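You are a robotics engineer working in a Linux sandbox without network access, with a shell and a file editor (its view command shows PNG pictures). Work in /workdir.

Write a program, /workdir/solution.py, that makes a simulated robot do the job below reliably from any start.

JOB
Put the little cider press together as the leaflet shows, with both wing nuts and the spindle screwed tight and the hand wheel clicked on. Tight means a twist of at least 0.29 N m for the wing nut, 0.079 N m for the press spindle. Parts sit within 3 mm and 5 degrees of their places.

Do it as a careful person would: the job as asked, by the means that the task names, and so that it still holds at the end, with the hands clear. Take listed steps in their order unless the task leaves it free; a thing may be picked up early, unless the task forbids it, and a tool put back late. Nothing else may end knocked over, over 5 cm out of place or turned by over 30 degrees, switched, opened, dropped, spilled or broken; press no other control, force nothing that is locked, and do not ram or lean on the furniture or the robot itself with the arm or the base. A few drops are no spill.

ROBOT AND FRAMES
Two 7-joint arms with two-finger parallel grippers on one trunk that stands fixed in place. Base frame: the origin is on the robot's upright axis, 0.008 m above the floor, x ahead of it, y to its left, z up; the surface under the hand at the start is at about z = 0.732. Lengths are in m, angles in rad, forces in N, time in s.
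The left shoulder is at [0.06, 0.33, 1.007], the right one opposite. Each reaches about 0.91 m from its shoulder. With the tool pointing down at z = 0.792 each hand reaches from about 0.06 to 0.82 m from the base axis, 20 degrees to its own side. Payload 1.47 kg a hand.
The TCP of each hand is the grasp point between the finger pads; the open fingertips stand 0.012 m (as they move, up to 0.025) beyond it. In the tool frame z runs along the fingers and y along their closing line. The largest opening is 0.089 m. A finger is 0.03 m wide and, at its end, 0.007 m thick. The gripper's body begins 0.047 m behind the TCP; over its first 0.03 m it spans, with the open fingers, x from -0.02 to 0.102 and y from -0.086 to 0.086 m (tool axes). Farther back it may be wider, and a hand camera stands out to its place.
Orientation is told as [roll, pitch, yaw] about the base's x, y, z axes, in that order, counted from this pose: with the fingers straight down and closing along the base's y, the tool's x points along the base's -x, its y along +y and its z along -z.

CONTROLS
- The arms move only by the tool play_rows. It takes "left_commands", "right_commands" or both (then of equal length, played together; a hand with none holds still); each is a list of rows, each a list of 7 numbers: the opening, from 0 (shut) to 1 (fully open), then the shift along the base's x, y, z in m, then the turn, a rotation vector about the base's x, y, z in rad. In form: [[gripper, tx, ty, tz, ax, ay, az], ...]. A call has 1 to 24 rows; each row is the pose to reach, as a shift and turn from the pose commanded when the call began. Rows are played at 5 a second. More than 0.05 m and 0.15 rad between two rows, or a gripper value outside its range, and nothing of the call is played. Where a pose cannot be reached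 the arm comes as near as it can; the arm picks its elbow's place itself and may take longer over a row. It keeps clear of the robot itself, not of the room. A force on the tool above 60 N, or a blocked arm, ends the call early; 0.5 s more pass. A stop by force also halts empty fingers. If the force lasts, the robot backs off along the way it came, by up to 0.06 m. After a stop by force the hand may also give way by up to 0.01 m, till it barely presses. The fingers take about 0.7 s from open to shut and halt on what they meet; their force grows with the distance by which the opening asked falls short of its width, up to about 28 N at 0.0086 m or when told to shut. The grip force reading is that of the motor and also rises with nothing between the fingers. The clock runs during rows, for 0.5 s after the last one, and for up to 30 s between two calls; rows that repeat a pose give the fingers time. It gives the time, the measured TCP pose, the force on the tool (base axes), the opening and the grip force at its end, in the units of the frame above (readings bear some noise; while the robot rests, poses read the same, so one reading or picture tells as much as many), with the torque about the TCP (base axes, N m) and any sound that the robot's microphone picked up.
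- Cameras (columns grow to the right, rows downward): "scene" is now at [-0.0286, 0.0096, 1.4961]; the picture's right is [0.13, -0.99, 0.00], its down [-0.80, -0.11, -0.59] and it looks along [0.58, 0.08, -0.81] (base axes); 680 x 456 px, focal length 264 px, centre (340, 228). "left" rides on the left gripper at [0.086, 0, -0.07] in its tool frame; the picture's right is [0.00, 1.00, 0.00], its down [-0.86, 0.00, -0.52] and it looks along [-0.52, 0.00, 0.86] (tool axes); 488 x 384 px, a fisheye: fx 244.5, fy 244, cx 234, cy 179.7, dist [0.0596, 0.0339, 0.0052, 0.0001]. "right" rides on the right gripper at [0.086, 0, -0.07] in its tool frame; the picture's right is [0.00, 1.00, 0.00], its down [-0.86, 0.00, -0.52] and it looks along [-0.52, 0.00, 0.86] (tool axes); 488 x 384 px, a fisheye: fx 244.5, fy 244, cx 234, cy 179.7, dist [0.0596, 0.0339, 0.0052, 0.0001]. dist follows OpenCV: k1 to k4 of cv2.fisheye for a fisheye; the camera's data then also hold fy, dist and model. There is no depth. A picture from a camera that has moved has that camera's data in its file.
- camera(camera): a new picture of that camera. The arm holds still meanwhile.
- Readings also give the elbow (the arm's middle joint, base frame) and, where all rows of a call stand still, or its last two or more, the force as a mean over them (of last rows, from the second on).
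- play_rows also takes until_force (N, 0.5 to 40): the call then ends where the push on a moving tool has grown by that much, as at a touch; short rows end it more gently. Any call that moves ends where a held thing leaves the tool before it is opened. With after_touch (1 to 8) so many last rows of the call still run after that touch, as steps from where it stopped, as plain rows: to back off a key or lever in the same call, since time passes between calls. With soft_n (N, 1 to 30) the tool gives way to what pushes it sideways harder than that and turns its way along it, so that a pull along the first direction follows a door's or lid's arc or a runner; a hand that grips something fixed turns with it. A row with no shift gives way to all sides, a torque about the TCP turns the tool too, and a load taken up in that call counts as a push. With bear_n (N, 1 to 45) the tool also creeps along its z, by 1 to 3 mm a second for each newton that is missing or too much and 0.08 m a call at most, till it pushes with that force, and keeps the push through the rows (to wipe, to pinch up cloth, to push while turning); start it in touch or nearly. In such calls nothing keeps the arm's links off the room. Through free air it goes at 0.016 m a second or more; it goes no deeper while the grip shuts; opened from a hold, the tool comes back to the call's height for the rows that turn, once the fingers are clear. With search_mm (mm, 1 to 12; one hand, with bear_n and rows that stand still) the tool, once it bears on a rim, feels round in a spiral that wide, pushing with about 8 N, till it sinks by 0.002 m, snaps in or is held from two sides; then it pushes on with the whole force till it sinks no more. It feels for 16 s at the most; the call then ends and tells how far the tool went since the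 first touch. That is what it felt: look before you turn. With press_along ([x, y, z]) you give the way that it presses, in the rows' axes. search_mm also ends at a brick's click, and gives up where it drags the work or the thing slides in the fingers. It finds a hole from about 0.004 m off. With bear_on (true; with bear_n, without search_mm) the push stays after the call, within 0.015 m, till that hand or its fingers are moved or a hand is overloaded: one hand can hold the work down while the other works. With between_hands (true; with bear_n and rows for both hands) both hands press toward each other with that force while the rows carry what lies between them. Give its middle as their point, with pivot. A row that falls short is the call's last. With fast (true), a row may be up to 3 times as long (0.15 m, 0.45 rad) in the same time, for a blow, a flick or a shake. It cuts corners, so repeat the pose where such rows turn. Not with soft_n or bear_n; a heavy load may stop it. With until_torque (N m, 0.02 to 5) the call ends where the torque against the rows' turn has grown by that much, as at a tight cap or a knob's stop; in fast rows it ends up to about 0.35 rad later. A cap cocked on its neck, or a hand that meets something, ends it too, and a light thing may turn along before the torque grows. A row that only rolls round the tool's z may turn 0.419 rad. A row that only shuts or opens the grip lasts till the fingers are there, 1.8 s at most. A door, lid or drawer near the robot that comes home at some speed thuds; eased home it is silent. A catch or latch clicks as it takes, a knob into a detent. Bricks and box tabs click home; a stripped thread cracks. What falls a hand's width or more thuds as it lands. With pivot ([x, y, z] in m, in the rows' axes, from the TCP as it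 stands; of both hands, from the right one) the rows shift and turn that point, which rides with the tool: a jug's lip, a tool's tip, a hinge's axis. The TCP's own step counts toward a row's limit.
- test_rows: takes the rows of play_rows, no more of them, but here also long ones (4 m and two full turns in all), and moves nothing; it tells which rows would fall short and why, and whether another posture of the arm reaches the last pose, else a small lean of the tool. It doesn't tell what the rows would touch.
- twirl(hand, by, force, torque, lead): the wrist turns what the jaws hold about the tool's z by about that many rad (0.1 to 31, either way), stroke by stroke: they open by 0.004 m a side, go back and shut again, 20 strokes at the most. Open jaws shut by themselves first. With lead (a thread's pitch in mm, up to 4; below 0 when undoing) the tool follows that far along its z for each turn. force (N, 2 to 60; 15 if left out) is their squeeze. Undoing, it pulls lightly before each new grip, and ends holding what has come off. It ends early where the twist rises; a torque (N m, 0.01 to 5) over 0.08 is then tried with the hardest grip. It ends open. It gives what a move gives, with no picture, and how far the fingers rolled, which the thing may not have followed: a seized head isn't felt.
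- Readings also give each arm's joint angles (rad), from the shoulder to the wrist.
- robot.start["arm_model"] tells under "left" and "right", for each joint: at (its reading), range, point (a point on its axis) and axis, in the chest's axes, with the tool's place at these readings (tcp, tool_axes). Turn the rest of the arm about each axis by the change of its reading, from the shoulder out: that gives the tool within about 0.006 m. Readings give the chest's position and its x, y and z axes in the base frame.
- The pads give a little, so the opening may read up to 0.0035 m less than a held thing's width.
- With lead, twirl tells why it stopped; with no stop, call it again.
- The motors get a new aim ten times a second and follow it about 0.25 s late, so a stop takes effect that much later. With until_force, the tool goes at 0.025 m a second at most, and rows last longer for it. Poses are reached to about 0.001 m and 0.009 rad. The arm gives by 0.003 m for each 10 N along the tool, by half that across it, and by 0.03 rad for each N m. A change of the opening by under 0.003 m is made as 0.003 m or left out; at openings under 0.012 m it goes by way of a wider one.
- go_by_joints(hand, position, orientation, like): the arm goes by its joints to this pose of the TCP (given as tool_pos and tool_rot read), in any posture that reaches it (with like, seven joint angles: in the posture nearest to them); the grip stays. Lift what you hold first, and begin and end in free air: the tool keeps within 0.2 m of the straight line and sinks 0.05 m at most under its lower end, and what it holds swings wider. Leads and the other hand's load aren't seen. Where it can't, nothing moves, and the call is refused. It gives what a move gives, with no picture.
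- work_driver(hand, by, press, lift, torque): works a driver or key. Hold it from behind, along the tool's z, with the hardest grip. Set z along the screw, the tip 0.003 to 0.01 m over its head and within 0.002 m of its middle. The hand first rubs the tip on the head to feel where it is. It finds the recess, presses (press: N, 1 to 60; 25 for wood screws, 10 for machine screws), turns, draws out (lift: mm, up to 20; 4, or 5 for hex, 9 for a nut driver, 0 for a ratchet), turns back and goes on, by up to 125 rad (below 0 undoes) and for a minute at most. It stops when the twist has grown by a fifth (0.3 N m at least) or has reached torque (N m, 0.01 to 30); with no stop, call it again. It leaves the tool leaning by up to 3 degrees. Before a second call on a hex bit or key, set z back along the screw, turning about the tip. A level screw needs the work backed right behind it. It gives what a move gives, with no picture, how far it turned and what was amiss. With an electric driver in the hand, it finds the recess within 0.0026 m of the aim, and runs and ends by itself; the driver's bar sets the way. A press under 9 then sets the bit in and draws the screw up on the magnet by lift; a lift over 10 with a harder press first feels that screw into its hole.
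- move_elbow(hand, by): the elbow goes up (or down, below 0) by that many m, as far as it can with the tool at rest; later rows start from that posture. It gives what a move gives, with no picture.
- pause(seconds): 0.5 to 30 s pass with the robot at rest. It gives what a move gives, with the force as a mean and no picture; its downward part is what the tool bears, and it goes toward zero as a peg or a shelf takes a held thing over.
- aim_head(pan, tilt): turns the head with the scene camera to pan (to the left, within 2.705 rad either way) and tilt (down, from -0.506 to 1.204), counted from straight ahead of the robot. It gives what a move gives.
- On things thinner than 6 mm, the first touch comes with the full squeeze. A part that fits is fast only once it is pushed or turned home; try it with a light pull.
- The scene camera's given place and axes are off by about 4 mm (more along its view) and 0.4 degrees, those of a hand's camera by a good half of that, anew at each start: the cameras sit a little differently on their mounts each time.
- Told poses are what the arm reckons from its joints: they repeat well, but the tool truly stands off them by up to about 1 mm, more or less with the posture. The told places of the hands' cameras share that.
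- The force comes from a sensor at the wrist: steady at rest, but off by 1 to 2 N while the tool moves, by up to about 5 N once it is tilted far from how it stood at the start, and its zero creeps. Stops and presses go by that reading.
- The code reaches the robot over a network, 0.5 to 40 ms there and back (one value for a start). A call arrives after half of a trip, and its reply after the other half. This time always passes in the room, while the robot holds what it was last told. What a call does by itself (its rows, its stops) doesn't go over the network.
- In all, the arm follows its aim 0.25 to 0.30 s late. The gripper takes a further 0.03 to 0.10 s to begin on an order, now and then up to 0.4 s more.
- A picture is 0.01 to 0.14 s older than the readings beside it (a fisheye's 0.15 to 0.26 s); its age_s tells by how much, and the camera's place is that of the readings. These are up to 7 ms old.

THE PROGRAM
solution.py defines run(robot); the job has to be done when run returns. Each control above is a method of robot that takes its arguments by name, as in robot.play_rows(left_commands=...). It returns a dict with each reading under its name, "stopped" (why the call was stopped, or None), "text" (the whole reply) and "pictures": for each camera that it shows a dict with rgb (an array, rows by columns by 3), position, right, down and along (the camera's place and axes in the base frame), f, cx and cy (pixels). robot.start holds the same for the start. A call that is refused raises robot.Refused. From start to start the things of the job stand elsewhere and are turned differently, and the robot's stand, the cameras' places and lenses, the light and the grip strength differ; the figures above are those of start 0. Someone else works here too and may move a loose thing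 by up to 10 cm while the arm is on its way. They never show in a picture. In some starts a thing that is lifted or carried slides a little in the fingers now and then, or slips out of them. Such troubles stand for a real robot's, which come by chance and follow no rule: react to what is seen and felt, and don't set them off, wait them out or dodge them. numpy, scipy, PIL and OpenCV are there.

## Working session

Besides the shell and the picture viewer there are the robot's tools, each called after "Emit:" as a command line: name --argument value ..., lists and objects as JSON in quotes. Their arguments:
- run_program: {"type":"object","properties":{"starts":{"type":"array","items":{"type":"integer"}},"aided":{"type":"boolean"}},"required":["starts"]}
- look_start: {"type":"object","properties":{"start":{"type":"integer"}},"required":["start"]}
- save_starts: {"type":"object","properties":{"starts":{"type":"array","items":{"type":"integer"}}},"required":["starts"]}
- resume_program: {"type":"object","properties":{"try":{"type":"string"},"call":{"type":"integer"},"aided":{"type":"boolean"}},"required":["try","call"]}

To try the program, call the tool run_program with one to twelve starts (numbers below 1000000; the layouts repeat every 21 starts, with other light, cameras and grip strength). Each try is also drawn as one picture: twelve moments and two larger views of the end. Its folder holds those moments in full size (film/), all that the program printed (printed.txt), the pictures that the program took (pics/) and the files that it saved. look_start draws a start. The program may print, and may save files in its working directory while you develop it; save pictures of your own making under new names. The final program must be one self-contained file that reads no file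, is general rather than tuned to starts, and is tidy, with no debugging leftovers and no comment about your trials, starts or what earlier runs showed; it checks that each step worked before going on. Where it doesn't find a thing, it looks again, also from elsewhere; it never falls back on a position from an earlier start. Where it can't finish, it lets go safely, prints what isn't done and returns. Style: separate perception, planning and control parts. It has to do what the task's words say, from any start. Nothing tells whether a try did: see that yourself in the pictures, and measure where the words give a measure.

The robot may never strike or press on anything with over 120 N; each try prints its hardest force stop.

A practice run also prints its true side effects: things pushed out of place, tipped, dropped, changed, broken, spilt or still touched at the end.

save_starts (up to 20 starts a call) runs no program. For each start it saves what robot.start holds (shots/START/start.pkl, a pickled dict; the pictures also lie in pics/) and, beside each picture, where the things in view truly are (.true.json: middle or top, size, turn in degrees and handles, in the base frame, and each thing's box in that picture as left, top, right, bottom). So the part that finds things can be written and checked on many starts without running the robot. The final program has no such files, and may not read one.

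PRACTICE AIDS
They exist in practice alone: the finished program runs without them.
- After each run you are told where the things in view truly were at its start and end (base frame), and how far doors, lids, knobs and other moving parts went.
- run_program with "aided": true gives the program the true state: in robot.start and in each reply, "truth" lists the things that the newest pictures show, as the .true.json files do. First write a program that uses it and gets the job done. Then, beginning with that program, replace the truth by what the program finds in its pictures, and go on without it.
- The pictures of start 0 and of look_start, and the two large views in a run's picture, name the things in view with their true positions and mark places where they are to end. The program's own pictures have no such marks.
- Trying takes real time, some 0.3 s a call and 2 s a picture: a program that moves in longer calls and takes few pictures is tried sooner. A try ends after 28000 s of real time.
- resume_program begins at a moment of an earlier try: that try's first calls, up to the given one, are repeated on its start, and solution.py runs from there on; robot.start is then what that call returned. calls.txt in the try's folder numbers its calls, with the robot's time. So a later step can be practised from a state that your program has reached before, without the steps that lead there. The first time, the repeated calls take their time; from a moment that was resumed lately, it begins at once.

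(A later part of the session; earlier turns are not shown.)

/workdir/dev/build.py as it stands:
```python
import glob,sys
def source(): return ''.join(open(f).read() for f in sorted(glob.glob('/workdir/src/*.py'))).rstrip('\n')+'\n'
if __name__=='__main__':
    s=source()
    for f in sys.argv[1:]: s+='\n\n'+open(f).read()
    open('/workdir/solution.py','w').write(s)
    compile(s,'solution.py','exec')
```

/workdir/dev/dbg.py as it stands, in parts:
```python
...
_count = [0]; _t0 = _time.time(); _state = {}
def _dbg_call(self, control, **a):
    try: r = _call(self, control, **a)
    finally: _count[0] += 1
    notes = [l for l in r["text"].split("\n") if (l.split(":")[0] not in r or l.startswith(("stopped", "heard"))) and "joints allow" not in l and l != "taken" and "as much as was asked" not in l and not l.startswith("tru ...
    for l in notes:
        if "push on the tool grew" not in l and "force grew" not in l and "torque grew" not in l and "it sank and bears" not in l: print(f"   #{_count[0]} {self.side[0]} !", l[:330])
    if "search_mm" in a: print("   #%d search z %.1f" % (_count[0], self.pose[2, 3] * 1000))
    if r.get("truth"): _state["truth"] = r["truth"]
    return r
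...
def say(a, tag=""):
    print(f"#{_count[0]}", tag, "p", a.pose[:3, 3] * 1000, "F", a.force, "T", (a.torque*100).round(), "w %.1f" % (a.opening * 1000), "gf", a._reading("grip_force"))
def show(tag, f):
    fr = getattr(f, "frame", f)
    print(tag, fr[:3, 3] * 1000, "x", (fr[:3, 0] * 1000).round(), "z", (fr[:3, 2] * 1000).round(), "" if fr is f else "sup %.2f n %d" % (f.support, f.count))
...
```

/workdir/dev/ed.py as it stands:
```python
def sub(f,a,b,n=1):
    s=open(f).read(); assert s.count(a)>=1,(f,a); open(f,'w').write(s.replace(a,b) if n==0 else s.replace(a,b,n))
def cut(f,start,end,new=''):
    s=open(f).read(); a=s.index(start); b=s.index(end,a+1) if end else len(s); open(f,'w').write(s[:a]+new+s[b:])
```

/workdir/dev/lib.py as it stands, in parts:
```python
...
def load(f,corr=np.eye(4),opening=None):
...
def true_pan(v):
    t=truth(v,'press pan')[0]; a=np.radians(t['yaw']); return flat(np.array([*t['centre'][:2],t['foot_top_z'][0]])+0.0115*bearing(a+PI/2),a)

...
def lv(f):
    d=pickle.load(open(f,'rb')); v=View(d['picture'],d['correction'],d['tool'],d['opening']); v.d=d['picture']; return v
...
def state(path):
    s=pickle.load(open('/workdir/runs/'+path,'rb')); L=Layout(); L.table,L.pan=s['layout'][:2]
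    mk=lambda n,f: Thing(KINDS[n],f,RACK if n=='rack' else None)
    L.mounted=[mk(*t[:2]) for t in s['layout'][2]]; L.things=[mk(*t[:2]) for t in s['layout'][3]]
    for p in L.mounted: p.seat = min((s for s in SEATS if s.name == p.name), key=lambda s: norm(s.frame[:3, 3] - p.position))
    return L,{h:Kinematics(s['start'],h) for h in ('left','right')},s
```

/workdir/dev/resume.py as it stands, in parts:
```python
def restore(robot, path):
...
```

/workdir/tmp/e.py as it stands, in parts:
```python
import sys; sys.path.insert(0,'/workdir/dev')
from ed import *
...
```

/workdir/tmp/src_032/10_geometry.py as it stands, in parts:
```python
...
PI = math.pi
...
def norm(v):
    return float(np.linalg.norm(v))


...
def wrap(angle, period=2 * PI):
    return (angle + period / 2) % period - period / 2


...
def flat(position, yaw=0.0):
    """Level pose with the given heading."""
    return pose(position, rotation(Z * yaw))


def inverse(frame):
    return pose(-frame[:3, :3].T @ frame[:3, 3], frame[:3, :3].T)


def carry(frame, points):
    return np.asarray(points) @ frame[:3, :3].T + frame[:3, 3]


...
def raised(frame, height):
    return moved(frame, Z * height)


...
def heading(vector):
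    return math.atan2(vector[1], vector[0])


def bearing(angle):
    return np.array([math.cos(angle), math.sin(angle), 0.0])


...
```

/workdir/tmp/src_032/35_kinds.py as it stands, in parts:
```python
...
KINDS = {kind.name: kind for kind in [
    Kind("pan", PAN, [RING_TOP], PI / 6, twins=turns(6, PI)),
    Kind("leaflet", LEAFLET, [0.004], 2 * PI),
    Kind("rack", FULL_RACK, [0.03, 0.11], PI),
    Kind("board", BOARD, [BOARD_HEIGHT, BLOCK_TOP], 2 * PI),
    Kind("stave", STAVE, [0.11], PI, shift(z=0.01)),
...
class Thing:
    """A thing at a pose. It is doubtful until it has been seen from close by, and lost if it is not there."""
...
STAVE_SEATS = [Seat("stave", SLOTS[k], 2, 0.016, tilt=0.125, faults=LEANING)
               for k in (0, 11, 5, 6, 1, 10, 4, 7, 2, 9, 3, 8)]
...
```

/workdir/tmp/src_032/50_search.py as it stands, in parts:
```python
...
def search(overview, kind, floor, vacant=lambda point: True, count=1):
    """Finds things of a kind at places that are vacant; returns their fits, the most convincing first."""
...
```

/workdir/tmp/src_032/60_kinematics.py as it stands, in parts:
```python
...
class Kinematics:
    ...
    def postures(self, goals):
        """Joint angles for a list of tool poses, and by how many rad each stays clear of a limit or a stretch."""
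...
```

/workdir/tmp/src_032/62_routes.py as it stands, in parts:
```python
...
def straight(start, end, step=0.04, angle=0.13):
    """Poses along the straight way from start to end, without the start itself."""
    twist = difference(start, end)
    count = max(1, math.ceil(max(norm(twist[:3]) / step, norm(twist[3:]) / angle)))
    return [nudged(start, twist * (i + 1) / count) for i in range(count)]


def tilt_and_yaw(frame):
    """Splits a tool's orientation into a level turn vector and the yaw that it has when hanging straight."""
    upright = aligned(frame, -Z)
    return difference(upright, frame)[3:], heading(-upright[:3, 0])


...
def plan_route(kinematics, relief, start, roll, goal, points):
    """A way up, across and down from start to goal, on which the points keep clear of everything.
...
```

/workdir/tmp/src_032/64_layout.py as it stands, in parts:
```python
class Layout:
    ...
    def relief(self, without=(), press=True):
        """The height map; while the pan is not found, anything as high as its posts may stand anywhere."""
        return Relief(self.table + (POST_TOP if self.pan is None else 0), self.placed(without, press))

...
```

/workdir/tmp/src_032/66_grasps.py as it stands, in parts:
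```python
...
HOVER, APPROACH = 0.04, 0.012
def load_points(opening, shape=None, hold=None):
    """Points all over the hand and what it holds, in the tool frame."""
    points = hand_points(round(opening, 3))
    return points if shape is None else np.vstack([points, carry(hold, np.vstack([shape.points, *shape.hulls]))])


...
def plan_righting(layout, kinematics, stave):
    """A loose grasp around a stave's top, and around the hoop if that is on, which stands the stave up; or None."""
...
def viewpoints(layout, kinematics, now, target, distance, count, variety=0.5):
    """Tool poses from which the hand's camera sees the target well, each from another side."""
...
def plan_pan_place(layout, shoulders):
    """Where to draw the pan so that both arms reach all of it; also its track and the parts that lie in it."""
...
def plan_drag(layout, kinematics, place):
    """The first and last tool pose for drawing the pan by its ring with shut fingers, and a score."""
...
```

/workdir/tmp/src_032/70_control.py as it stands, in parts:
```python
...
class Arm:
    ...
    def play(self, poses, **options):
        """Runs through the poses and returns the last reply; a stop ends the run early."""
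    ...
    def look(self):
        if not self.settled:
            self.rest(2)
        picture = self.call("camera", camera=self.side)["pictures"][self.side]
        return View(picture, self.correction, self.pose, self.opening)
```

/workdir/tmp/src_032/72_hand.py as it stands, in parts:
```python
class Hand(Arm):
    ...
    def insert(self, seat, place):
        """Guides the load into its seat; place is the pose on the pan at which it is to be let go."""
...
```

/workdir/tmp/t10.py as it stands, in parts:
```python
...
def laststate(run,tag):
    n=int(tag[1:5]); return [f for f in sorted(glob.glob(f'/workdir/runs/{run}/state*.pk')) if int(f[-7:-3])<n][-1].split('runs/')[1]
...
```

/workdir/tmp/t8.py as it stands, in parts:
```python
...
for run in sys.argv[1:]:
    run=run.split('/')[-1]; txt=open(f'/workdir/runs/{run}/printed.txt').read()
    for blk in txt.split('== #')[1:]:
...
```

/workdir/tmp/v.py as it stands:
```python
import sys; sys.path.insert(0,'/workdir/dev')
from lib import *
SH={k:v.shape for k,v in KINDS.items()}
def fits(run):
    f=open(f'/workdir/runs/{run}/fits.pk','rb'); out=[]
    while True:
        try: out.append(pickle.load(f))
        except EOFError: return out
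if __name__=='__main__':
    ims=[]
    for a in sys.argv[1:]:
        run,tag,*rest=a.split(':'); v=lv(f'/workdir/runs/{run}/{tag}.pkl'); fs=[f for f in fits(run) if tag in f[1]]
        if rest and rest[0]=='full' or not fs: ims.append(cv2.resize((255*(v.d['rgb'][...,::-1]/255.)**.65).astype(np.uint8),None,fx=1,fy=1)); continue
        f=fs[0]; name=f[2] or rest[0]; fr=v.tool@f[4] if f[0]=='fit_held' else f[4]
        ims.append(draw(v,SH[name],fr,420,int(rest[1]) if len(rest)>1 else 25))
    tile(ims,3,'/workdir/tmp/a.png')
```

```bash
cd /workdir && python3 - <<'EOF'
import sys; sys.path.insert(0,'/workdir/dev')
from ed import *
sub('dev/dbg.py','''    if "search_mm" in a''','''    if control != "camera": _pk.dump((_count[0], self.side, control, a, self.pose, self.joints, self.force, self.torque, self.opening, r["stopped"], [l for l in r["text"].split("\\n") if l.split(":")[0] not in r]), open("calls.pk", "ab"))
    if "search_mm" in a''')
EOF
sed -n 14,26p runs/032_start40/printed.txt | cut -c1-150; for r in runs/032_start* runs/025_start2[3-8]; do grep -A8 "mounting the hoop" $r/printed.txt | grep -E "fit_held|lower|shut" | head -4 | awk '{printf "%s | ", $0}' | sed 's/  */ /g; s/F \[[^]]*\]//g; s/dxy \[[^]]*\]//g' | cut -c1-200; echo; done
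cat > tmp/x.py <<'EOF'
def run(robot):
    job=restore(robot,'runs/032_start40/state0020.pk'); L=job.layout; h=job.hands['left']; h.asked=0
    place,track,b=plan_pan_place(L,[x.kinematics.shoulder for x in job.hands.values()]); s,first,last=plan_drag(L,h.kinematics,place)
    show('pan',L.pan); show('place',place); show('first',first); show('last',last); say(h,'start')
    path=straight(h.pose,last,.005)
    for i in range(0,len(path),3):
        r=h.play(path[i:i+3],bear_n=3); say(h,str([t['centre'] for t in r['truth'] if t['name']=='press pan']) if r.get('truth') else '')
        if i%9==0: h.look()
    print('.'*1500)
EOF
ls runs/032_start40/state00*; python3 dev/build.py dev/dbg.py dev/resume.py tmp/x.py
```

```text
   search spindle sup 0.50 n 524 at [ 665.  -443.   754.8] scores [1.06, 0.54, 0.52]
   search nut sup 0.70 n 426 at [ 789.  -266.5  749.1] scores [1.38, 1.34, 0.43]
   search nut sup 0.66 n 427 at [ 743.8 -143.9  748.7] scores [1.34, 0.43, 0.4]
== #24 drawing the pan near t=49 real=180
   #27 l ! stopped in row 22 (left hand): the force on the tool passed its limit at 62 N (the readings are from after the stop); the commanded pose is
   #32 elbow r 0.01
   #37 elbow r 0.00
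   #42 elbow r -0.02
   #47 elbow r -0.10
   fit_pose  v0034r v0040r v0045r v0050r sup 0.31 n 2790 at [580.4  17.3 736.2] d [-1.8 -8.3 -2. ] [ 0.   0.  -3.2]
   calibrate [-0.1 -0.2  0.  -2.8  0.6 -0.7] 0.74
   fit_pose  v0034r v0040r v0045r v0050r sup 0.68 n 2786 at [577.2  17.  739.1] d [-3.2 -0.3  2.9] [ 0.   0.  -1.6]
   #57 elbow l 0.00
 #380 lower 5N left 0.0   | #381 shut 13.6  tilt 0 | fit_held v0385l sup 0.59 n 157 at [-0.3 68.9 29.9] d [-0.1 0.3 -2.7] [-0.1 0. 0. ] | #389 lower 5N left 4.4   | 


 #430 lower 5N left -0.1   | #431 shut 14.3  tilt 0 | fit_held v0435l sup 0.77 n 163 at [ 0.9 69.1 32.1] d [0.6 0.2 0.2] [-0. 0.2 -0. ] | #439 lower 5N left 1.2   | 

 #433 lower 5N left 0.6   | #434 shut 15.2  tilt 0 | fit_held v0438l sup 0.74 n 174 at [-0.7 68.8 32.2] d [-0.8 0.1 -0.5] [-0.1 -0.3 0.1] | #442 lower 5N left -1.3   | 

 #429 lower 5N left 0.1   | #430 shut 14.4  tilt 0 | fit_held v0433l sup 0.66 n 159 at [-0.4 68.5 30.3] d [-0.3 0.4 -1.4] [-0.1 0.2 0. ] | #435 lower 5N left 0.8   | 

 #423 lower 5N left -0.6   | #424 shut 15.1  tilt 0 | fit_held v0428l sup 0.70 n 140 at [ -1. -68.5 30.8] d [-0.9 -0.4 -0.8] [ 0.1 -0.1 -0.1] | #431 lower 5N left -0.3   | 

 #424 lower 5N left 0.1   | #425 shut 14.4  tilt 0 | fit_held v0429l sup 0.71 n 145 at [ -0.5 -68.8 31.7] d [-0.4 -0.4 -0.5] [ 0.1 0.1 -0. ] | #433 lower 5N left 2.3   | 

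 #375 lower 5N left -0.0   | #376 shut 15.3  tilt 0 | fit_held v0380l sup 0.77 n 134 at [ -1. -68.5 32.7] d [-0.9 0.3 0.1] [ 0. -0.3 -0.1] | #384 lower 5N left 2.1   | 

 #403 lower 5N left -0.2   | #404 shut 15.2  tilt 0 | fit_held v0407l sup 0.59 n 168 at [ 0.1 69.1 31.8] d [-0.4 -0.1 -0.6] [-0.2 -0.5 0. ] | #411 lower 5N left -0.2   | 


 #397 lower 5N left -0.9   | #398 shut 15.7  tilt 0 | fit_held v0402l sup 0.77 n 180 at [-0.1 68.8 32.5] d [-0.1 0.1 -0.1] [-0.1 -0.1 0. ] | #406 lower 5N left -1.6   | 

 #389 lower 5N left -0.5   | #390 shut 14.0  tilt 0 | fit_held v0393l sup 0.60 n 162 at [ 1.2 68.1 28.5] d [ 1.4 0.2 -3. ] [-0.2 0.3 -0.1] | #395 lower 5N left 5.1   | 

 #296 lower 5N left 0.7   | #297 shut 14.4  tilt 0 | fit_held v0301l sup 0.77 n 145 at [ 0.6 -69.1 33. ] d [ 0.7 0.1 -0.1] [ 0. -0.2 0.1] | #304 lower 5N left 0.8   | 

 #303 lower 5N left -0.1   | #304 shut 15.6  tilt 0 | fit_held v0307l sup 0.71 n 165 at [-0.2 68.4 31.9] d [ 0.1 0.5 -0.1] [-0.1 0.2 -0. ] | #311 lower 5N left -1.3   | 

 #302 lower 5N left -0.2   | #303 shut 13.6  tilt 0 | fit_held v0306l sup 0.78 n 165 at [-0.2 69.3 31.7] d [ 0.3 0.1 -0.3] [-0.1 -0. -0. ] | #310 lower 5N left 1.6   | 

 #304 lower 5N left 0.2   | #305 shut 14.5  tilt 0 | fit_held v0308l sup 0.61 n 143 at [ -1. -69.1 34.5] d [-0.6 -0. 2. ] [-0.1 0.8 -0.1] | #311 lower 5N left -0.6   | 

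 #302 lower 5N left -0.2   | #303 shut 14.4  tilt 0 | fit_held v0306l sup 0.56 n 155 at [ 0.3 69.2 29.3] d [-0.2 0.1 -2.9] [-0.2 -0.7 -0. ] | #310 lower 5N left 3.7   | 

 #318 lower 5N left -0.4   | #319 shut 14.8  tilt 0 | fit_held v0322l sup 0.72 n 164 at [ 0.7 68.9 31.5] d [ 0.4 -0.1 -0.2] [-0.1 -0.2 -0. ] | #326 lower 5N left 1.2   | 

runs/032_start40/state0000.pk
runs/032_start40/state0024.pk
runs/032_start40/state0070.pk
```

```bash
cd /workdir && sed -i 's/state0020/state0024/' tmp/x.py; python3 dev/build.py dev/dbg.py dev/resume.py tmp/x.py; python3 tmp/v.py 032_start35:v0385l:hoop:60 032_start54:v0393l:hoop:60 032_start45:v0402l:hoop:60
```

```text
(no output)
```

View /workdir/tmp/a.png

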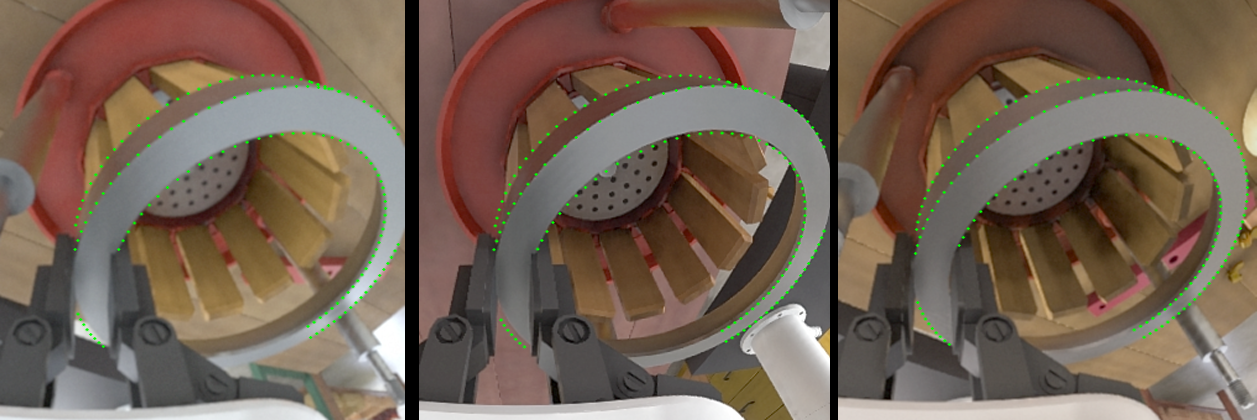

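Emit:
resume_program --try "032_start40" --call 26 --aided true

```text
start 40: the program ran to its end; ended at 105 s after 19 calls; force stops 0; side effects: press pan is still touched; picture: runs/033_start40/film.png
truly, at the start (base frame, m): press pan middle [0.611, 0.021, 0.845], turned -90.0 degrees; oak stave middle [0.712, 0.437, 0.799], turned -95.0 degrees; oak stave middle [0.768, 0.432, 0.799], turned -95.0 degrees; oak stave middle [0.709, 0.396, 0.799], turned -95.0 degrees; oak stave middle [0.764, 0.39, 0.799], turned -95.0 degrees; oak stave middle [0.705, 0.354, 0.799], turned -95.0 degrees; oak stave middle [0.76, 0.349, 0.799], turned -95.0 degrees; oak stave middle [0.701, 0.312, 0.799], turned -95.0 degrees; oak stave middle [0.756, 0.307, 0.799], turned -95.0 degrees; oak stave middle [0.697, 0.27, 0.799], turned -95.0 degrees; oak stave middle [0.753, 0.265, 0.799], turned -95.0 degrees; oak stave middle [0.693, 0.228, 0.799], turned -95.0 degrees; oak stave middle [0.749, 0.223, 0.799], turned -95.0 degrees; drain plate middle [0.463, 0.441, 0.749], turned -169.0 degrees; basket hoop middle [0.478, 0.25, 0.75], turned -86.0 degrees; press ram middle [0.604, -0.195, 0.798], turned -94.0 degrees
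truly, at the end (base frame, m): press pan middle [0.485, 0.011, 0.845], turned -88.0 degrees; oak stave middle [0.712, 0.437, 0.799], turned -95.0 degrees; oak stave middle [0.709, 0.396, 0.799], turned -95.0 degrees; oak stave middle [0.764, 0.39, 0.799], turned -95.0 degrees; oak stave middle [0.705, 0.354, 0.799], turned -95.0 degrees; oak stave middle [0.76, 0.349, 0.799], turned -95.0 degrees; oak stave middle [0.701, 0.312, 0.799], turned -95.0 degrees; oak stave middle [0.756, 0.307, 0.799], turned -95.0 degrees; oak stave middle [0.697, 0.27, 0.799], turned -95.0 degrees; oak stave middle [0.753, 0.265, 0.799], turned -95.0 degrees; oak stave middle [0.693, 0.228, 0.799], turned -95.0 degrees; oak stave middle [0.749, 0.223, 0.799], turned -95.0 degrees; drain plate middle [0.463, 0.441, 0.749], turned -169.0 degrees; basket hoop middle [0.478, 0.25, 0.75], turned -86.0 degrees; press ram middle [0.604, -0.195, 0.798], turned -94.0 degrees; press crossbar middle [0.449, -0.422, 0.748], turned -84.0 degrees
0.845]] p [587.7  20.6 793.6] F [1.8 0.  2.7] T [3. 5. 1.] w 0.0 gf 18.9
#5 [[0.611, 0.021, 0.845]] p [580.7  20.3 793.6] F [17.  -3.5 -3.7] T [ -8. -42.  19.] w 0.0 gf 18.8
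#6 [[0.604, 0.022, 0.845]] p [573.6  22.8 794.8] F [38.9 -3.4  0.1] T [ 11. -44.  -7.] w 0.0 gf 21.9
#7 [[0.582, 0.023, 0.846]] p [551.   23.3 794.2] F [47.3  6.4  3.5] T [  14. -121.    2.] w 0.0 gf 21.9
#10 [[0.561, 0.022, 0.846]] p [531.3  21.6 793.6] F [51.4 13.3  9.1] T [  52. -190.   26.] w 0.0 gf 19.4
#11 [[0.54, 0.019, 0.846]] p [510.4  17.9 793.6] F [43.2 14.5  6.1] T [ 27. -92.  11.] w 0.0 gf 19.2
#12 [[0.525, 0.016, 0.846]] p [495.2  14.8 793.7] F [42.5 17.6 -0.9] T [  42. -115.    3.] w 0.0 gf 19.1
#15 [[0.514, 0.014, 0.845]] p [484.5  12.9 793.7] F [40.8 15.7  3. ] T [ 33. -83.   5.] w 0.0 gf 18.7
#16 [[0.499, 0.013, 0.845]] p [469.5  10.9 793.5] F [44.5 11.7  0.3] T [ 53. -94.  11.] w 0.0 gf 21.7
#17 [[0.487, 0.011, 0.846]] p [456.8   9.6 793.5] F [49.2 10.6 -3. ] T [  48. -208.   22.] w 0.0 gf 19.0
............................................................................................................................................................................................................................................................................................................................................................................................................................................................................................................................................................................................................................................................................................................................................................................................................................................................................................................................................................................................................................................................................................................................................................................................................................................................................................................................................................................................................................................................................................................................................................
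```

```bash
cd /workdir && ls runs/032_start40/state01* runs/032_start40/state02*; cat > tmp/t12.py <<'EOF'
import sys; sys.path.insert(0,'/workdir/tmp'); sys.path.insert(0,'/workdir/dev')
from v import *
from t10 import laststate
L,K,s=state(laststate('032_start40','v0205l')); k=K['left']
p=Thing(KINDS['stave'],STAVE_SEATS[3].frame); p.seat=STAVE_SEATS[3]; L.mounted.append(p)
st=L.mounted[2]; g=plan_righting(L,k,st); now=raised(g.tool,HOVER); print(now, k.postures([now]))
for goal in viewpoints(L,k,now,carry(L.pan,st.middle),.22,5)[:2]:
    path=plan_route(k,L.relief(),now,k.postures([now])[0][0,6],goal,load_points(.02))
    for f,q,e in zip(path,*k.postures(path)): t,y=tilt_and_yaw(f); print(f[:3,3]*1000,t[:2],'%.2f'%y,q,'%.2f'%e)
    print()
EOF
python3 tmp/t12.py | cut -c1-140 | head -60
```

```text
runs/032_start40/state0102.pk
runs/032_start40/state0123.pk
runs/032_start40/state0160.pk
runs/032_start40/state0180.pk
runs/032_start40/state0235.pk
runs/032_start40/state0259.pk
runs/032_start40/state0282.pk
[[ 0.93 -0.34 -0.14  0.6 ]
 [-0.33 -0.94  0.05  0.08]
 [-0.15  0.   -0.99  0.92]
 [ 0.    0.    0.    1.  ]] (array([[0.43, 0.61, 0.  , 1.31, 0.01, 1.37, 0.08]]), array([0.73]))
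[602.15  78.68 945.9 ] [0.05 0.14] 2.80 [0.43 0.6  0.   1.25 0.01 1.45 0.08] 0.67
[602.15  78.68 973.19] [0.05 0.14] 2.80 [0.43 0.6  0.   1.17 0.01 1.52 0.08] 0.59
[ 602.15   78.68 1000.47] [0.05 0.14] 2.80 [0.43 0.61 0.   1.08 0.01 1.61 0.08] 0.50
[ 602.15   78.68 1000.47] [0.05 0.14] 2.80 [0.43 0.61 0.   1.08 0.01 1.61 0.08] 0.50
[ 598.89   83.81 1000.47] [0.  0.1] 2.71 [ 0.41  0.51  0.    1.24  0.04  1.48 -0.03] 0.66
[ 595.62   88.95 1000.47] [-0.05  0.06] 2.62 [ 0.4   0.42  0.    1.38  0.07  1.37 -0.14] 0.80
[ 592.36   94.08 1000.47] [-0.1   0.01] 2.53 [ 0.38  0.35  0.    1.5   0.1   1.27 -0.26] 0.92
[ 589.09   99.21 1000.47] [-0.15 -0.03] 2.45 [ 0.36  0.28  0.    1.61  0.14  1.17 -0.38] 0.95
[ 585.83  104.34 1000.47] [-0.2  -0.07] 2.36 [ 0.35  0.22  0.    1.71  0.18  1.08 -0.51] 0.86
[ 582.57  109.48 1000.47] [-0.25 -0.11] 2.27 [ 0.33  0.16  0.    1.81  0.23  0.99 -0.65] 0.77
[ 579.3   114.61 1000.47] [-0.3  -0.16] 2.18 [ 0.32  0.11  0.    1.89  0.29  0.91 -0.8 ] 0.69
[ 576.04  119.74 1000.47] [-0.35 -0.2 ] 2.09 [ 0.3   0.07  0.    1.97  0.36  0.84 -0.95] 0.62
[576.04 119.74 970.47] [-0.35 -0.2 ] 2.09 [ 0.31  0.1   0.    2.02  0.39  0.76 -0.99] 0.54
[576.04 119.74 940.47] [-0.35 -0.2 ] 2.09 [ 0.32  0.13  0.    2.06  0.42  0.68 -1.03] 0.46

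[602.15  78.68 945.28] [0.05 0.14] 2.80 [0.43 0.6  0.   1.25 0.01 1.44 0.08] 0.67
[602.15  78.68 971.95] [0.05 0.14] 2.80 [0.43 0.6  0.   1.17 0.01 1.52 0.08] 0.59
[602.15  78.68 998.62] [0.05 0.14] 2.80 [0.43 0.61 0.   1.09 0.01 1.6  0.08] 0.51
[602.15  78.68 998.62] [0.05 0.14] 2.80 [0.43 0.61 0.   1.09 0.01 1.6  0.08] 0.51
[592.09  76.04 998.62] [0.07 0.04] 2.86 [ 0.46  0.47  0.    1.31 -0.04  1.43  0.19] 0.73
[582.03  73.4  998.62] [ 0.09 -0.06] 2.93 [ 0.5   0.36  0.    1.49 -0.11  1.28  0.32] 0.91
[571.97  70.76 998.62] [ 0.1  -0.16] 3.00 [ 0.53  0.26  0.    1.65 -0.19  1.15  0.46] 0.93
[561.92  68.13 998.62] [ 0.12 -0.27] 3.07 [ 0.57  0.18  0.    1.78 -0.28  1.03  0.62] 0.81
[551.86  65.49 998.62] [ 0.14 -0.37] 3.13 [ 0.6   0.11  0.    1.9  -0.4   0.93  0.8 ] 0.71
[541.8   62.85 998.62] [ 0.15 -0.47] -3.08 [ 0.63  0.06  0.    2.   -0.54  0.86  1.  ] 0.64
[531.74  60.21 998.62] [ 0.17 -0.57] -3.01 [ 0.67  0.01  0.    2.09 -0.69  0.81  1.22] 0.59
[521.68  57.57 998.62] [ 0.19 -0.67] -2.95 [ 0.7  -0.03  0.    2.16 -0.86  0.78  1.46] 0.56
[511.62  54.93 998.62] [ 0.21 -0.77] -2.88 [ 0.74 -0.06  0.    2.22 -1.03  0.79  1.69] 0.57
[511.62  54.93 969.85] [ 0.21 -0.77] -2.88 [ 0.74 -0.01  0.    2.24 -1.09  0.75  1.78] 0.53
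[511.62  54.93 941.09] [ 0.21 -0.77] -2.88 [ 0.73  0.04  0.    2.26 -1.16  0.71  1.87] 0.49
[511.62  54.93 912.33] [ 0.21 -0.77] -2.88 [ 0.72  0.09  0.    2.27 -1.24  0.68  1.96] 0.46
```

```bash
cd /workdir; python3 tmp/t7.py runs/032_start* | cut -c1-300; grep -h "leans" runs/032_start*/printed.txt | grep -v "true \[\]" | cut -c1-150; sed -n 90,100p runs/032_start39/printed.txt | cut -c1-150; sed -n 78,88p runs/032_start36/printed.txt | cut -c1-150; sed -n 27,33p runs/032_start41/printed.txt | cut -c1-150
```

```text
032_start35 END []
032_start36 END []
032_start37 [0447l step15hoop slot1 r64.6 t2] [0515l step16ram slot1 r64.6 t1] END []
032_start38 END []
032_start39 END []
032_start40 [0437l step15hoop slot5 r63.8 t3] [0454l step15hoop slot5 r66.4 t1] END []
032_start41 END []
032_start42 [0390l step15hoop slot2 r64.5 t3] [0390l step15hoop slot0 r63.8 t2] [0390l step15hoop slot3 r64.4 t2] [0413l step15hoop slot3 r65.4 t1] [0486l step16ram slot2 r65.7 t1] [0486l step16ram slot0 r66.0 t0] END []
032_start43 [0417l step15hoop slot7 r63.1 t5] [0441l step15hoop slot7 r65.9 t1] END []
032_start44 END []
032_start45 END []
032_start54 [0502l step15hoop slot4 r63.6 t4] [0555l step16hoop slot4 r65.8 t1] END []
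   leans 0:-3 11:-2 5:-0 6:-0 1:0 10:0 4:0 7:-2 2:0 9:-0 3:1 8:-0 | true [(1, 64.6, 2)]
   leans 0:0 11:-2 5:-1 6:-2 1:1 10:0 4:0 7:-2 2:0 9:0 3:1 8:-0 | true [(1, 64.6, 2)]
   leans 0:0 11:-1 5:2 6:-2 1:-0 10:-0 4:-1 7:2 2:0 9:0 3:0 8:0 | true [(1, 64.6, 2)]
   leans 0:-0 11:-3 5:1 6:0 1:-1 10:-0 4:-0 7:0 2:0 9:0 3:1 8:-0 | true [(5, 63.8, 3)]
   leans 0:-4 11:-2 5:1 6:-0 1:0 10:-1 4:-0 7:-2 2:0 9:-4 3:-0 8:-1 | true [(2, 64.5, 3), (0, 63.8, 2), (3, 64.4, 2)]
   leans 0:0 11:1 5:0 6:-2 1:0 10:-1 4:0 7:-1 2:0 9:-1 3:0 8:-2 | true [(2, 64.5, 3), (0, 63.8, 2)]
   leans 0:0 11:3 5:0 6:-1 1:1 10:-0 4:1 7:0 2:0 9:-2 3:1 8:-1 | true [(2, 64.5, 3), (0, 63.8, 2)]
   leans 0:1 11:-0 5:1 6:-3 1:1 10:-1 4:0 7:-1 2:1 9:-1 3:0 8:-2 | true [(2, 64.5, 3), (0, 63.8, 2)]
   leans 0:1 11:-0 5:-3 6:0 1:-5 10:-0 4:-0 7:0 2:0 9:0 3:0 8:0 | true [(7, 63.1, 5)]
   leans 0:-3 11:-2 5:0 6:0 1:0 10:-4 4:0 7:0 2:0 9:0 3:1 8:-0 | true [(4, 63.6, 4)]
   #207 shut 10.0 F [-0.2 -0.2  0.1] tilt 0
   fit_held  v0213l sup 0.77 n 51 at [ -8.1  -0.2 101.1] d [ 0.5 -0.2 -1.1] [ 0.1  0.3 -0. ]
   fit_press  v0213l sup 0.63 n 737 at [452.8  87.3 738.2] d [-0.4 -0.1 -0.2] [0.  0.  0.2]
   #216 lower 5N left 2.9 dxy [ 0.4 -0.4] F [-0.5 -0.2  0.4]
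   fit_press  v0221l v0224l sup 0.54 n 1968 at [452.9  87.5 738.6] d [0.1 0.3 0.2] [ 0.   0.  -0.2]
   fit_seated  v0221l v0224l sup 0.69 n 265 at [399.  125.4 772.2] d [-0.  -0.2  3.5] [ 0.5  0.2 -0.6]
   leans 0:0 11:0 5:-0 6:-0 | true []
Trouble: the stave does not sit in its place.
== #225 mounting the stave t=467 real=478
   #227 elbow l -0.03
   fit_closely stave v0229l v0232l sup 0.54 n 181 at [398.3 125.4 772.3] d [-0.7  0.1  0.1] [0. 0. 1.]
   fit_resting stave v0177l sup 0.61 n 67 at [696.1 226.2 748.9] d [ 0.5 -0.6 -0. ] [0.  0.  0.8]
   #179 lower 5N left -0.2 dxy [ 0.3 -0.4] F [ 0.  -0.3 -0.5]
   #180 shut 10.1 F [ 0.1 -0.4 -0.4] tilt 0
   fit_held  v0186l sup 0.71 n 53 at [ -6.1  -0.2 102.3] d [ 2.   0.2 -0.2] [-0.   0.7  0. ]
   fit_press  v0186l sup 0.63 n 764 at [504.6 -17.4 738.4] d [0.1 0.  0.1] [0. 0. 0.]
   #190 lower 5N left 4.1 dxy [-0.8 -0.6] F [-0.3 -0.5 -0.1]
   fit_press  v0195l v0198l sup 0.15 n 1935 at [508.4 -19.3 739.6] d [ 3.8 -1.9  1.3] [ 0.   0.  -0.2]
Trouble: the pan is not where it was.
   find_press  sup 0.61 n 2773 at [515.9 -34.9 738.6] d [ 11.3 -17.5   0.2] [ 0.   0.  -8.2]
   fit_resting board v0205r v0203r v0207r sup 0.74 n 638 at [ 671.1 -336.8  740.3] d [0.  0.7 0.6] [0. 0. 0.]
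   fit_resting hoop v0216l v0214l v0212l sup 0.88 n 683 at [546.6 224.7 738.6] d [ 0.2 -0.   0. ] [0. 0. 0.]
   #64 elbow l 0.00
   fit_closely plate v0062l v0066l sup 0.78 n 268 at [528.9 517.8 733.7] d [ 0.6 -0.8  1.1] [0. 0. 0.]
   fit_resting plate v0070l sup 0.72 n 124 at [529.2 517.9 733.9] d [0.3 0.1 0.1] [0. 0. 0.]
   #73 lower 5N left -0.1 dxy [0.  0.3] F [-0.2  0.   0.5]
   #74 shut 0.0 F [-0.2  0.1  0.4] tilt 0
Trouble: the fingers did not get hold of the plate.
== #76 mounting the plate t=193 real=256
```

```bash
cd /workdir && cat > tmp/t13.py <<'EOF'
import sys; sys.path.insert(0,'/workdir/tmp'); sys.path.insert(0,'/workdir/dev')
from v import *
import re
def parts(run,tag):
    T=pickle.load(open(f'/workdir/runs/{run}/{tag}.pkl','rb'))['truth']
    t=[t for t in T if t['name']=='press pan'][0]; a=np.radians(t['yaw']); P=flat(np.array([*t['centre'][:2],t['foot_top_z'][0]])+0.0115*bearing(a+PI/2),a)
    return P,[(t['name'].split()[-1],carry(inverse(P),t['centre'])*1000,t['tilt']) for t in T]
if __name__=='__main__':
  for run in sys.argv[1:]:
    run=run.split('/')[-1]; txt=open(f'/workdir/runs/{run}/printed.txt').read()
    if 'mounting the hoop t' not in txt: continue
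    txt=txt[txt.index('mounting the hoop t'):]
    held=re.search(r'fit_held +(v\w+)',txt)[1]; after=re.search(r'fit_seated +(v\w+)',txt)[1]; low=re.findall(r'lower 5N left (\S+)',txt)[1]
    v=lv(f'/workdir/runs/{run}/{held}.pkl'); P,A=parts(run,held); g=carry(inverse(P),v.tool[:3,3]); P,B=parts(run,after)
    print(run,'grip ang %.0f (mod30 %.0f)'%(np.degrees(heading(g)),np.degrees(heading(g))%30),'left',low,'hoop',[(c.round(1),t) for n,c,t in A if n=='hoop'][0],[(c.round(1),t) for n,c,t in B if n=='hoop'][0],[(round(np.degrees(wrap(heading(c)-heading(g)))),round(norm(c[:2]),1),t) for n,c,t in B if n=='stave' and t>=2])
EOF
python3 tmp/t13.py runs/032_start* runs/025_start* | sed 's/array//g'
```

```text
032_start35 grip ang -151 (mod30 29) left 4.4 hoop (([ -0.1,   1.5, 151. ]), 1) (([ -0.2,   0.5, 123. ]), 0) []
032_start37 grip ang -149 (mod30 1) left 1.2 hoop (([ -0.2,   0.5, 149. ]), 1) (([ -2.2,  -0.5, 122. ]), 0) [(-165, 64.6, 2)]
032_start38 grip ang -149 (mod30 1) left -1.3 hoop (([  0.3,  -2.5, 151. ]), 0) (([ -0.6,  -0.5, 123. ]), 0) []
032_start39 grip ang 89 (mod30 29) left 0.8 hoop (([  0.9,  -0.5, 151. ]), 0) (([  0.3,   1.6, 122. ]), 0) []
032_start40 grip ang -60 (mod30 0) left -0.3 hoop (([ -1. ,   0.5, 151. ]), 0) (([  0.9,   0.6, 123. ]), 0) [(-135, 63.8, 3)]
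032_start41 grip ang -151 (mod30 29) left 2.3 hoop (([ -0.7,   1.5, 151. ]), 0) (([ -0.6,  -0.5, 122. ]), 0) []
032_start42 grip ang -150 (mod30 30) left 2.1 hoop (([ -0.9,   0.6, 151. ]), 0) (([ -0.2,  -2.4, 122. ]), 0) [(-134, 64.5, 3), (165, 63.8, 2), (-105, 64.4, 2)]
032_start43 grip ang 90 (mod30 30) left -0.2 hoop (([  0.4,   0.5, 151. ]), 0) (([ -0.6,  -0.5, 122. ]), 0) [(136, 63.1, 5)]
032_start45 grip ang -149 (mod30 1) left -1.6 hoop (([ -0. ,  -0.5, 148. ]), 0) (([  0. ,   0.5, 122. ]), 0) []
032_start54 grip ang 91 (mod30 1) left 5.1 hoop (([  0.9,  -1.5, 151. ]), 1) (([  1. ,   0.5, 123. ]), 0) [(44, 63.6, 4)]
025_start23 grip ang -151 (mod30 29) left 0.8 hoop (([  0.6,  -1.5, 151. ]), 0) (([  1.7,  -0.6, 122. ]), 0) [(-15, 63.5, 2), (16, 63.4, 2)]
025_start24 grip ang 92 (mod30 2) left -1.3 hoop (([ -1.6,  -1.2, 151. ]), 0) (([  0.5,  -0.5, 122. ]), 0) []
025_start25 grip ang 149 (mod30 29) left 1.6 hoop (([  0.4,  -0.5, 152. ]), 0) (([  2.4,   0.4, 123. ]), 0) [(-16, 63.7, 2), (16, 63.3, 3)]
025_start26 grip ang -29 (mod30 1) left -0.6 hoop (([ -0.6,  -1.3, 151. ]), 0) (([ -0.4,  -0.3, 122. ]), 0) []
025_start27 grip ang 150 (mod30 0) left 3.7 hoop (([ -0.8,  -0.5, 153. ]), 1) (([ -1.8,   0.4, 122. ]), 0) [(-165, 63.6, 3)]
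025_start28 grip ang 59 (mod30 29) left 1.2 hoop (([  1.8,  -0.5, 150. ]), 0) (([  2.8,   0.6, 130. ]), 7) [(136, 67.3, 3)]
025_start29 grip ang -148 (mod30 2) left 0.6 hoop (([ -0.8,  -0.5, 150. ]), 0) (([ -0.8,   0.5, 122. ]), 0) []
025_start30 grip ang -150 (mod30 30) left 0.8 hoop (([ -0.6,   0.5, 151. ]), 0) (([  0.4,  -0.5, 122. ]), 0) []
025_start31 grip ang 120 (mod30 30) left -2.5 hoop (([  0.2,   0.5, 151. ]), 0) (([  0.2,   0.5, 122. ]), 0) []
025_start32 grip ang -90 (mod30 30) left 0.2 hoop (([ -0.3,  -1.5, 149. ]), 1) (([ -0.3,  -1.5, 122. ]), 0) []
025_start33 grip ang 91 (mod30 1) left 3.1 hoop (([  1.6,  -0.6, 152. ]), 1) (([  1.6,   0.4, 131. ]), 7) [(-135, 62.4, 5), (75, 68.7, 3), (-166, 62.3, 5), (-15, 62.8, 4)]
```

```bash
cd /workdir && wc -l src/*.py dev/*.py
```

```text
   146 src/10_geometry.py
   134 src/20_shapes.py
   141 src/30_models.py
   108 src/35_kinds.py
    84 src/40_view.py
    90 src/45_fit.py
   206 src/50_search.py
    80 src/60_kinematics.py
   109 src/62_routes.py
    79 src/64_layout.py
   276 src/66_grasps.py
   124 src/70_control.py
   261 src/72_hand.py
   104 src/78_lookout.py
   214 src/80_job.py
    57 dev/base0.py
     7 dev/build.py
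    41 dev/cam.py
   104 dev/dbg.py
    35 dev/e0.py
    23 dev/e1.py
    17 dev/e2.py
    15 dev/e3.py
     6 dev/e3b.py
    46 dev/e3c.py
    22 dev/e4.py
    38 dev/e5.py
     4 dev/ed.py
    19 dev/kin.py
    86 dev/lib.py
    30 dev/m_fing.py
    32 dev/m_pan.py
    57 dev/m_parts.py
    21 dev/rect.py
    23 dev/resume.py
    20 dev/show.py
    67 dev/survey_prog.py
     9 dev/t.py
  2935 total
```

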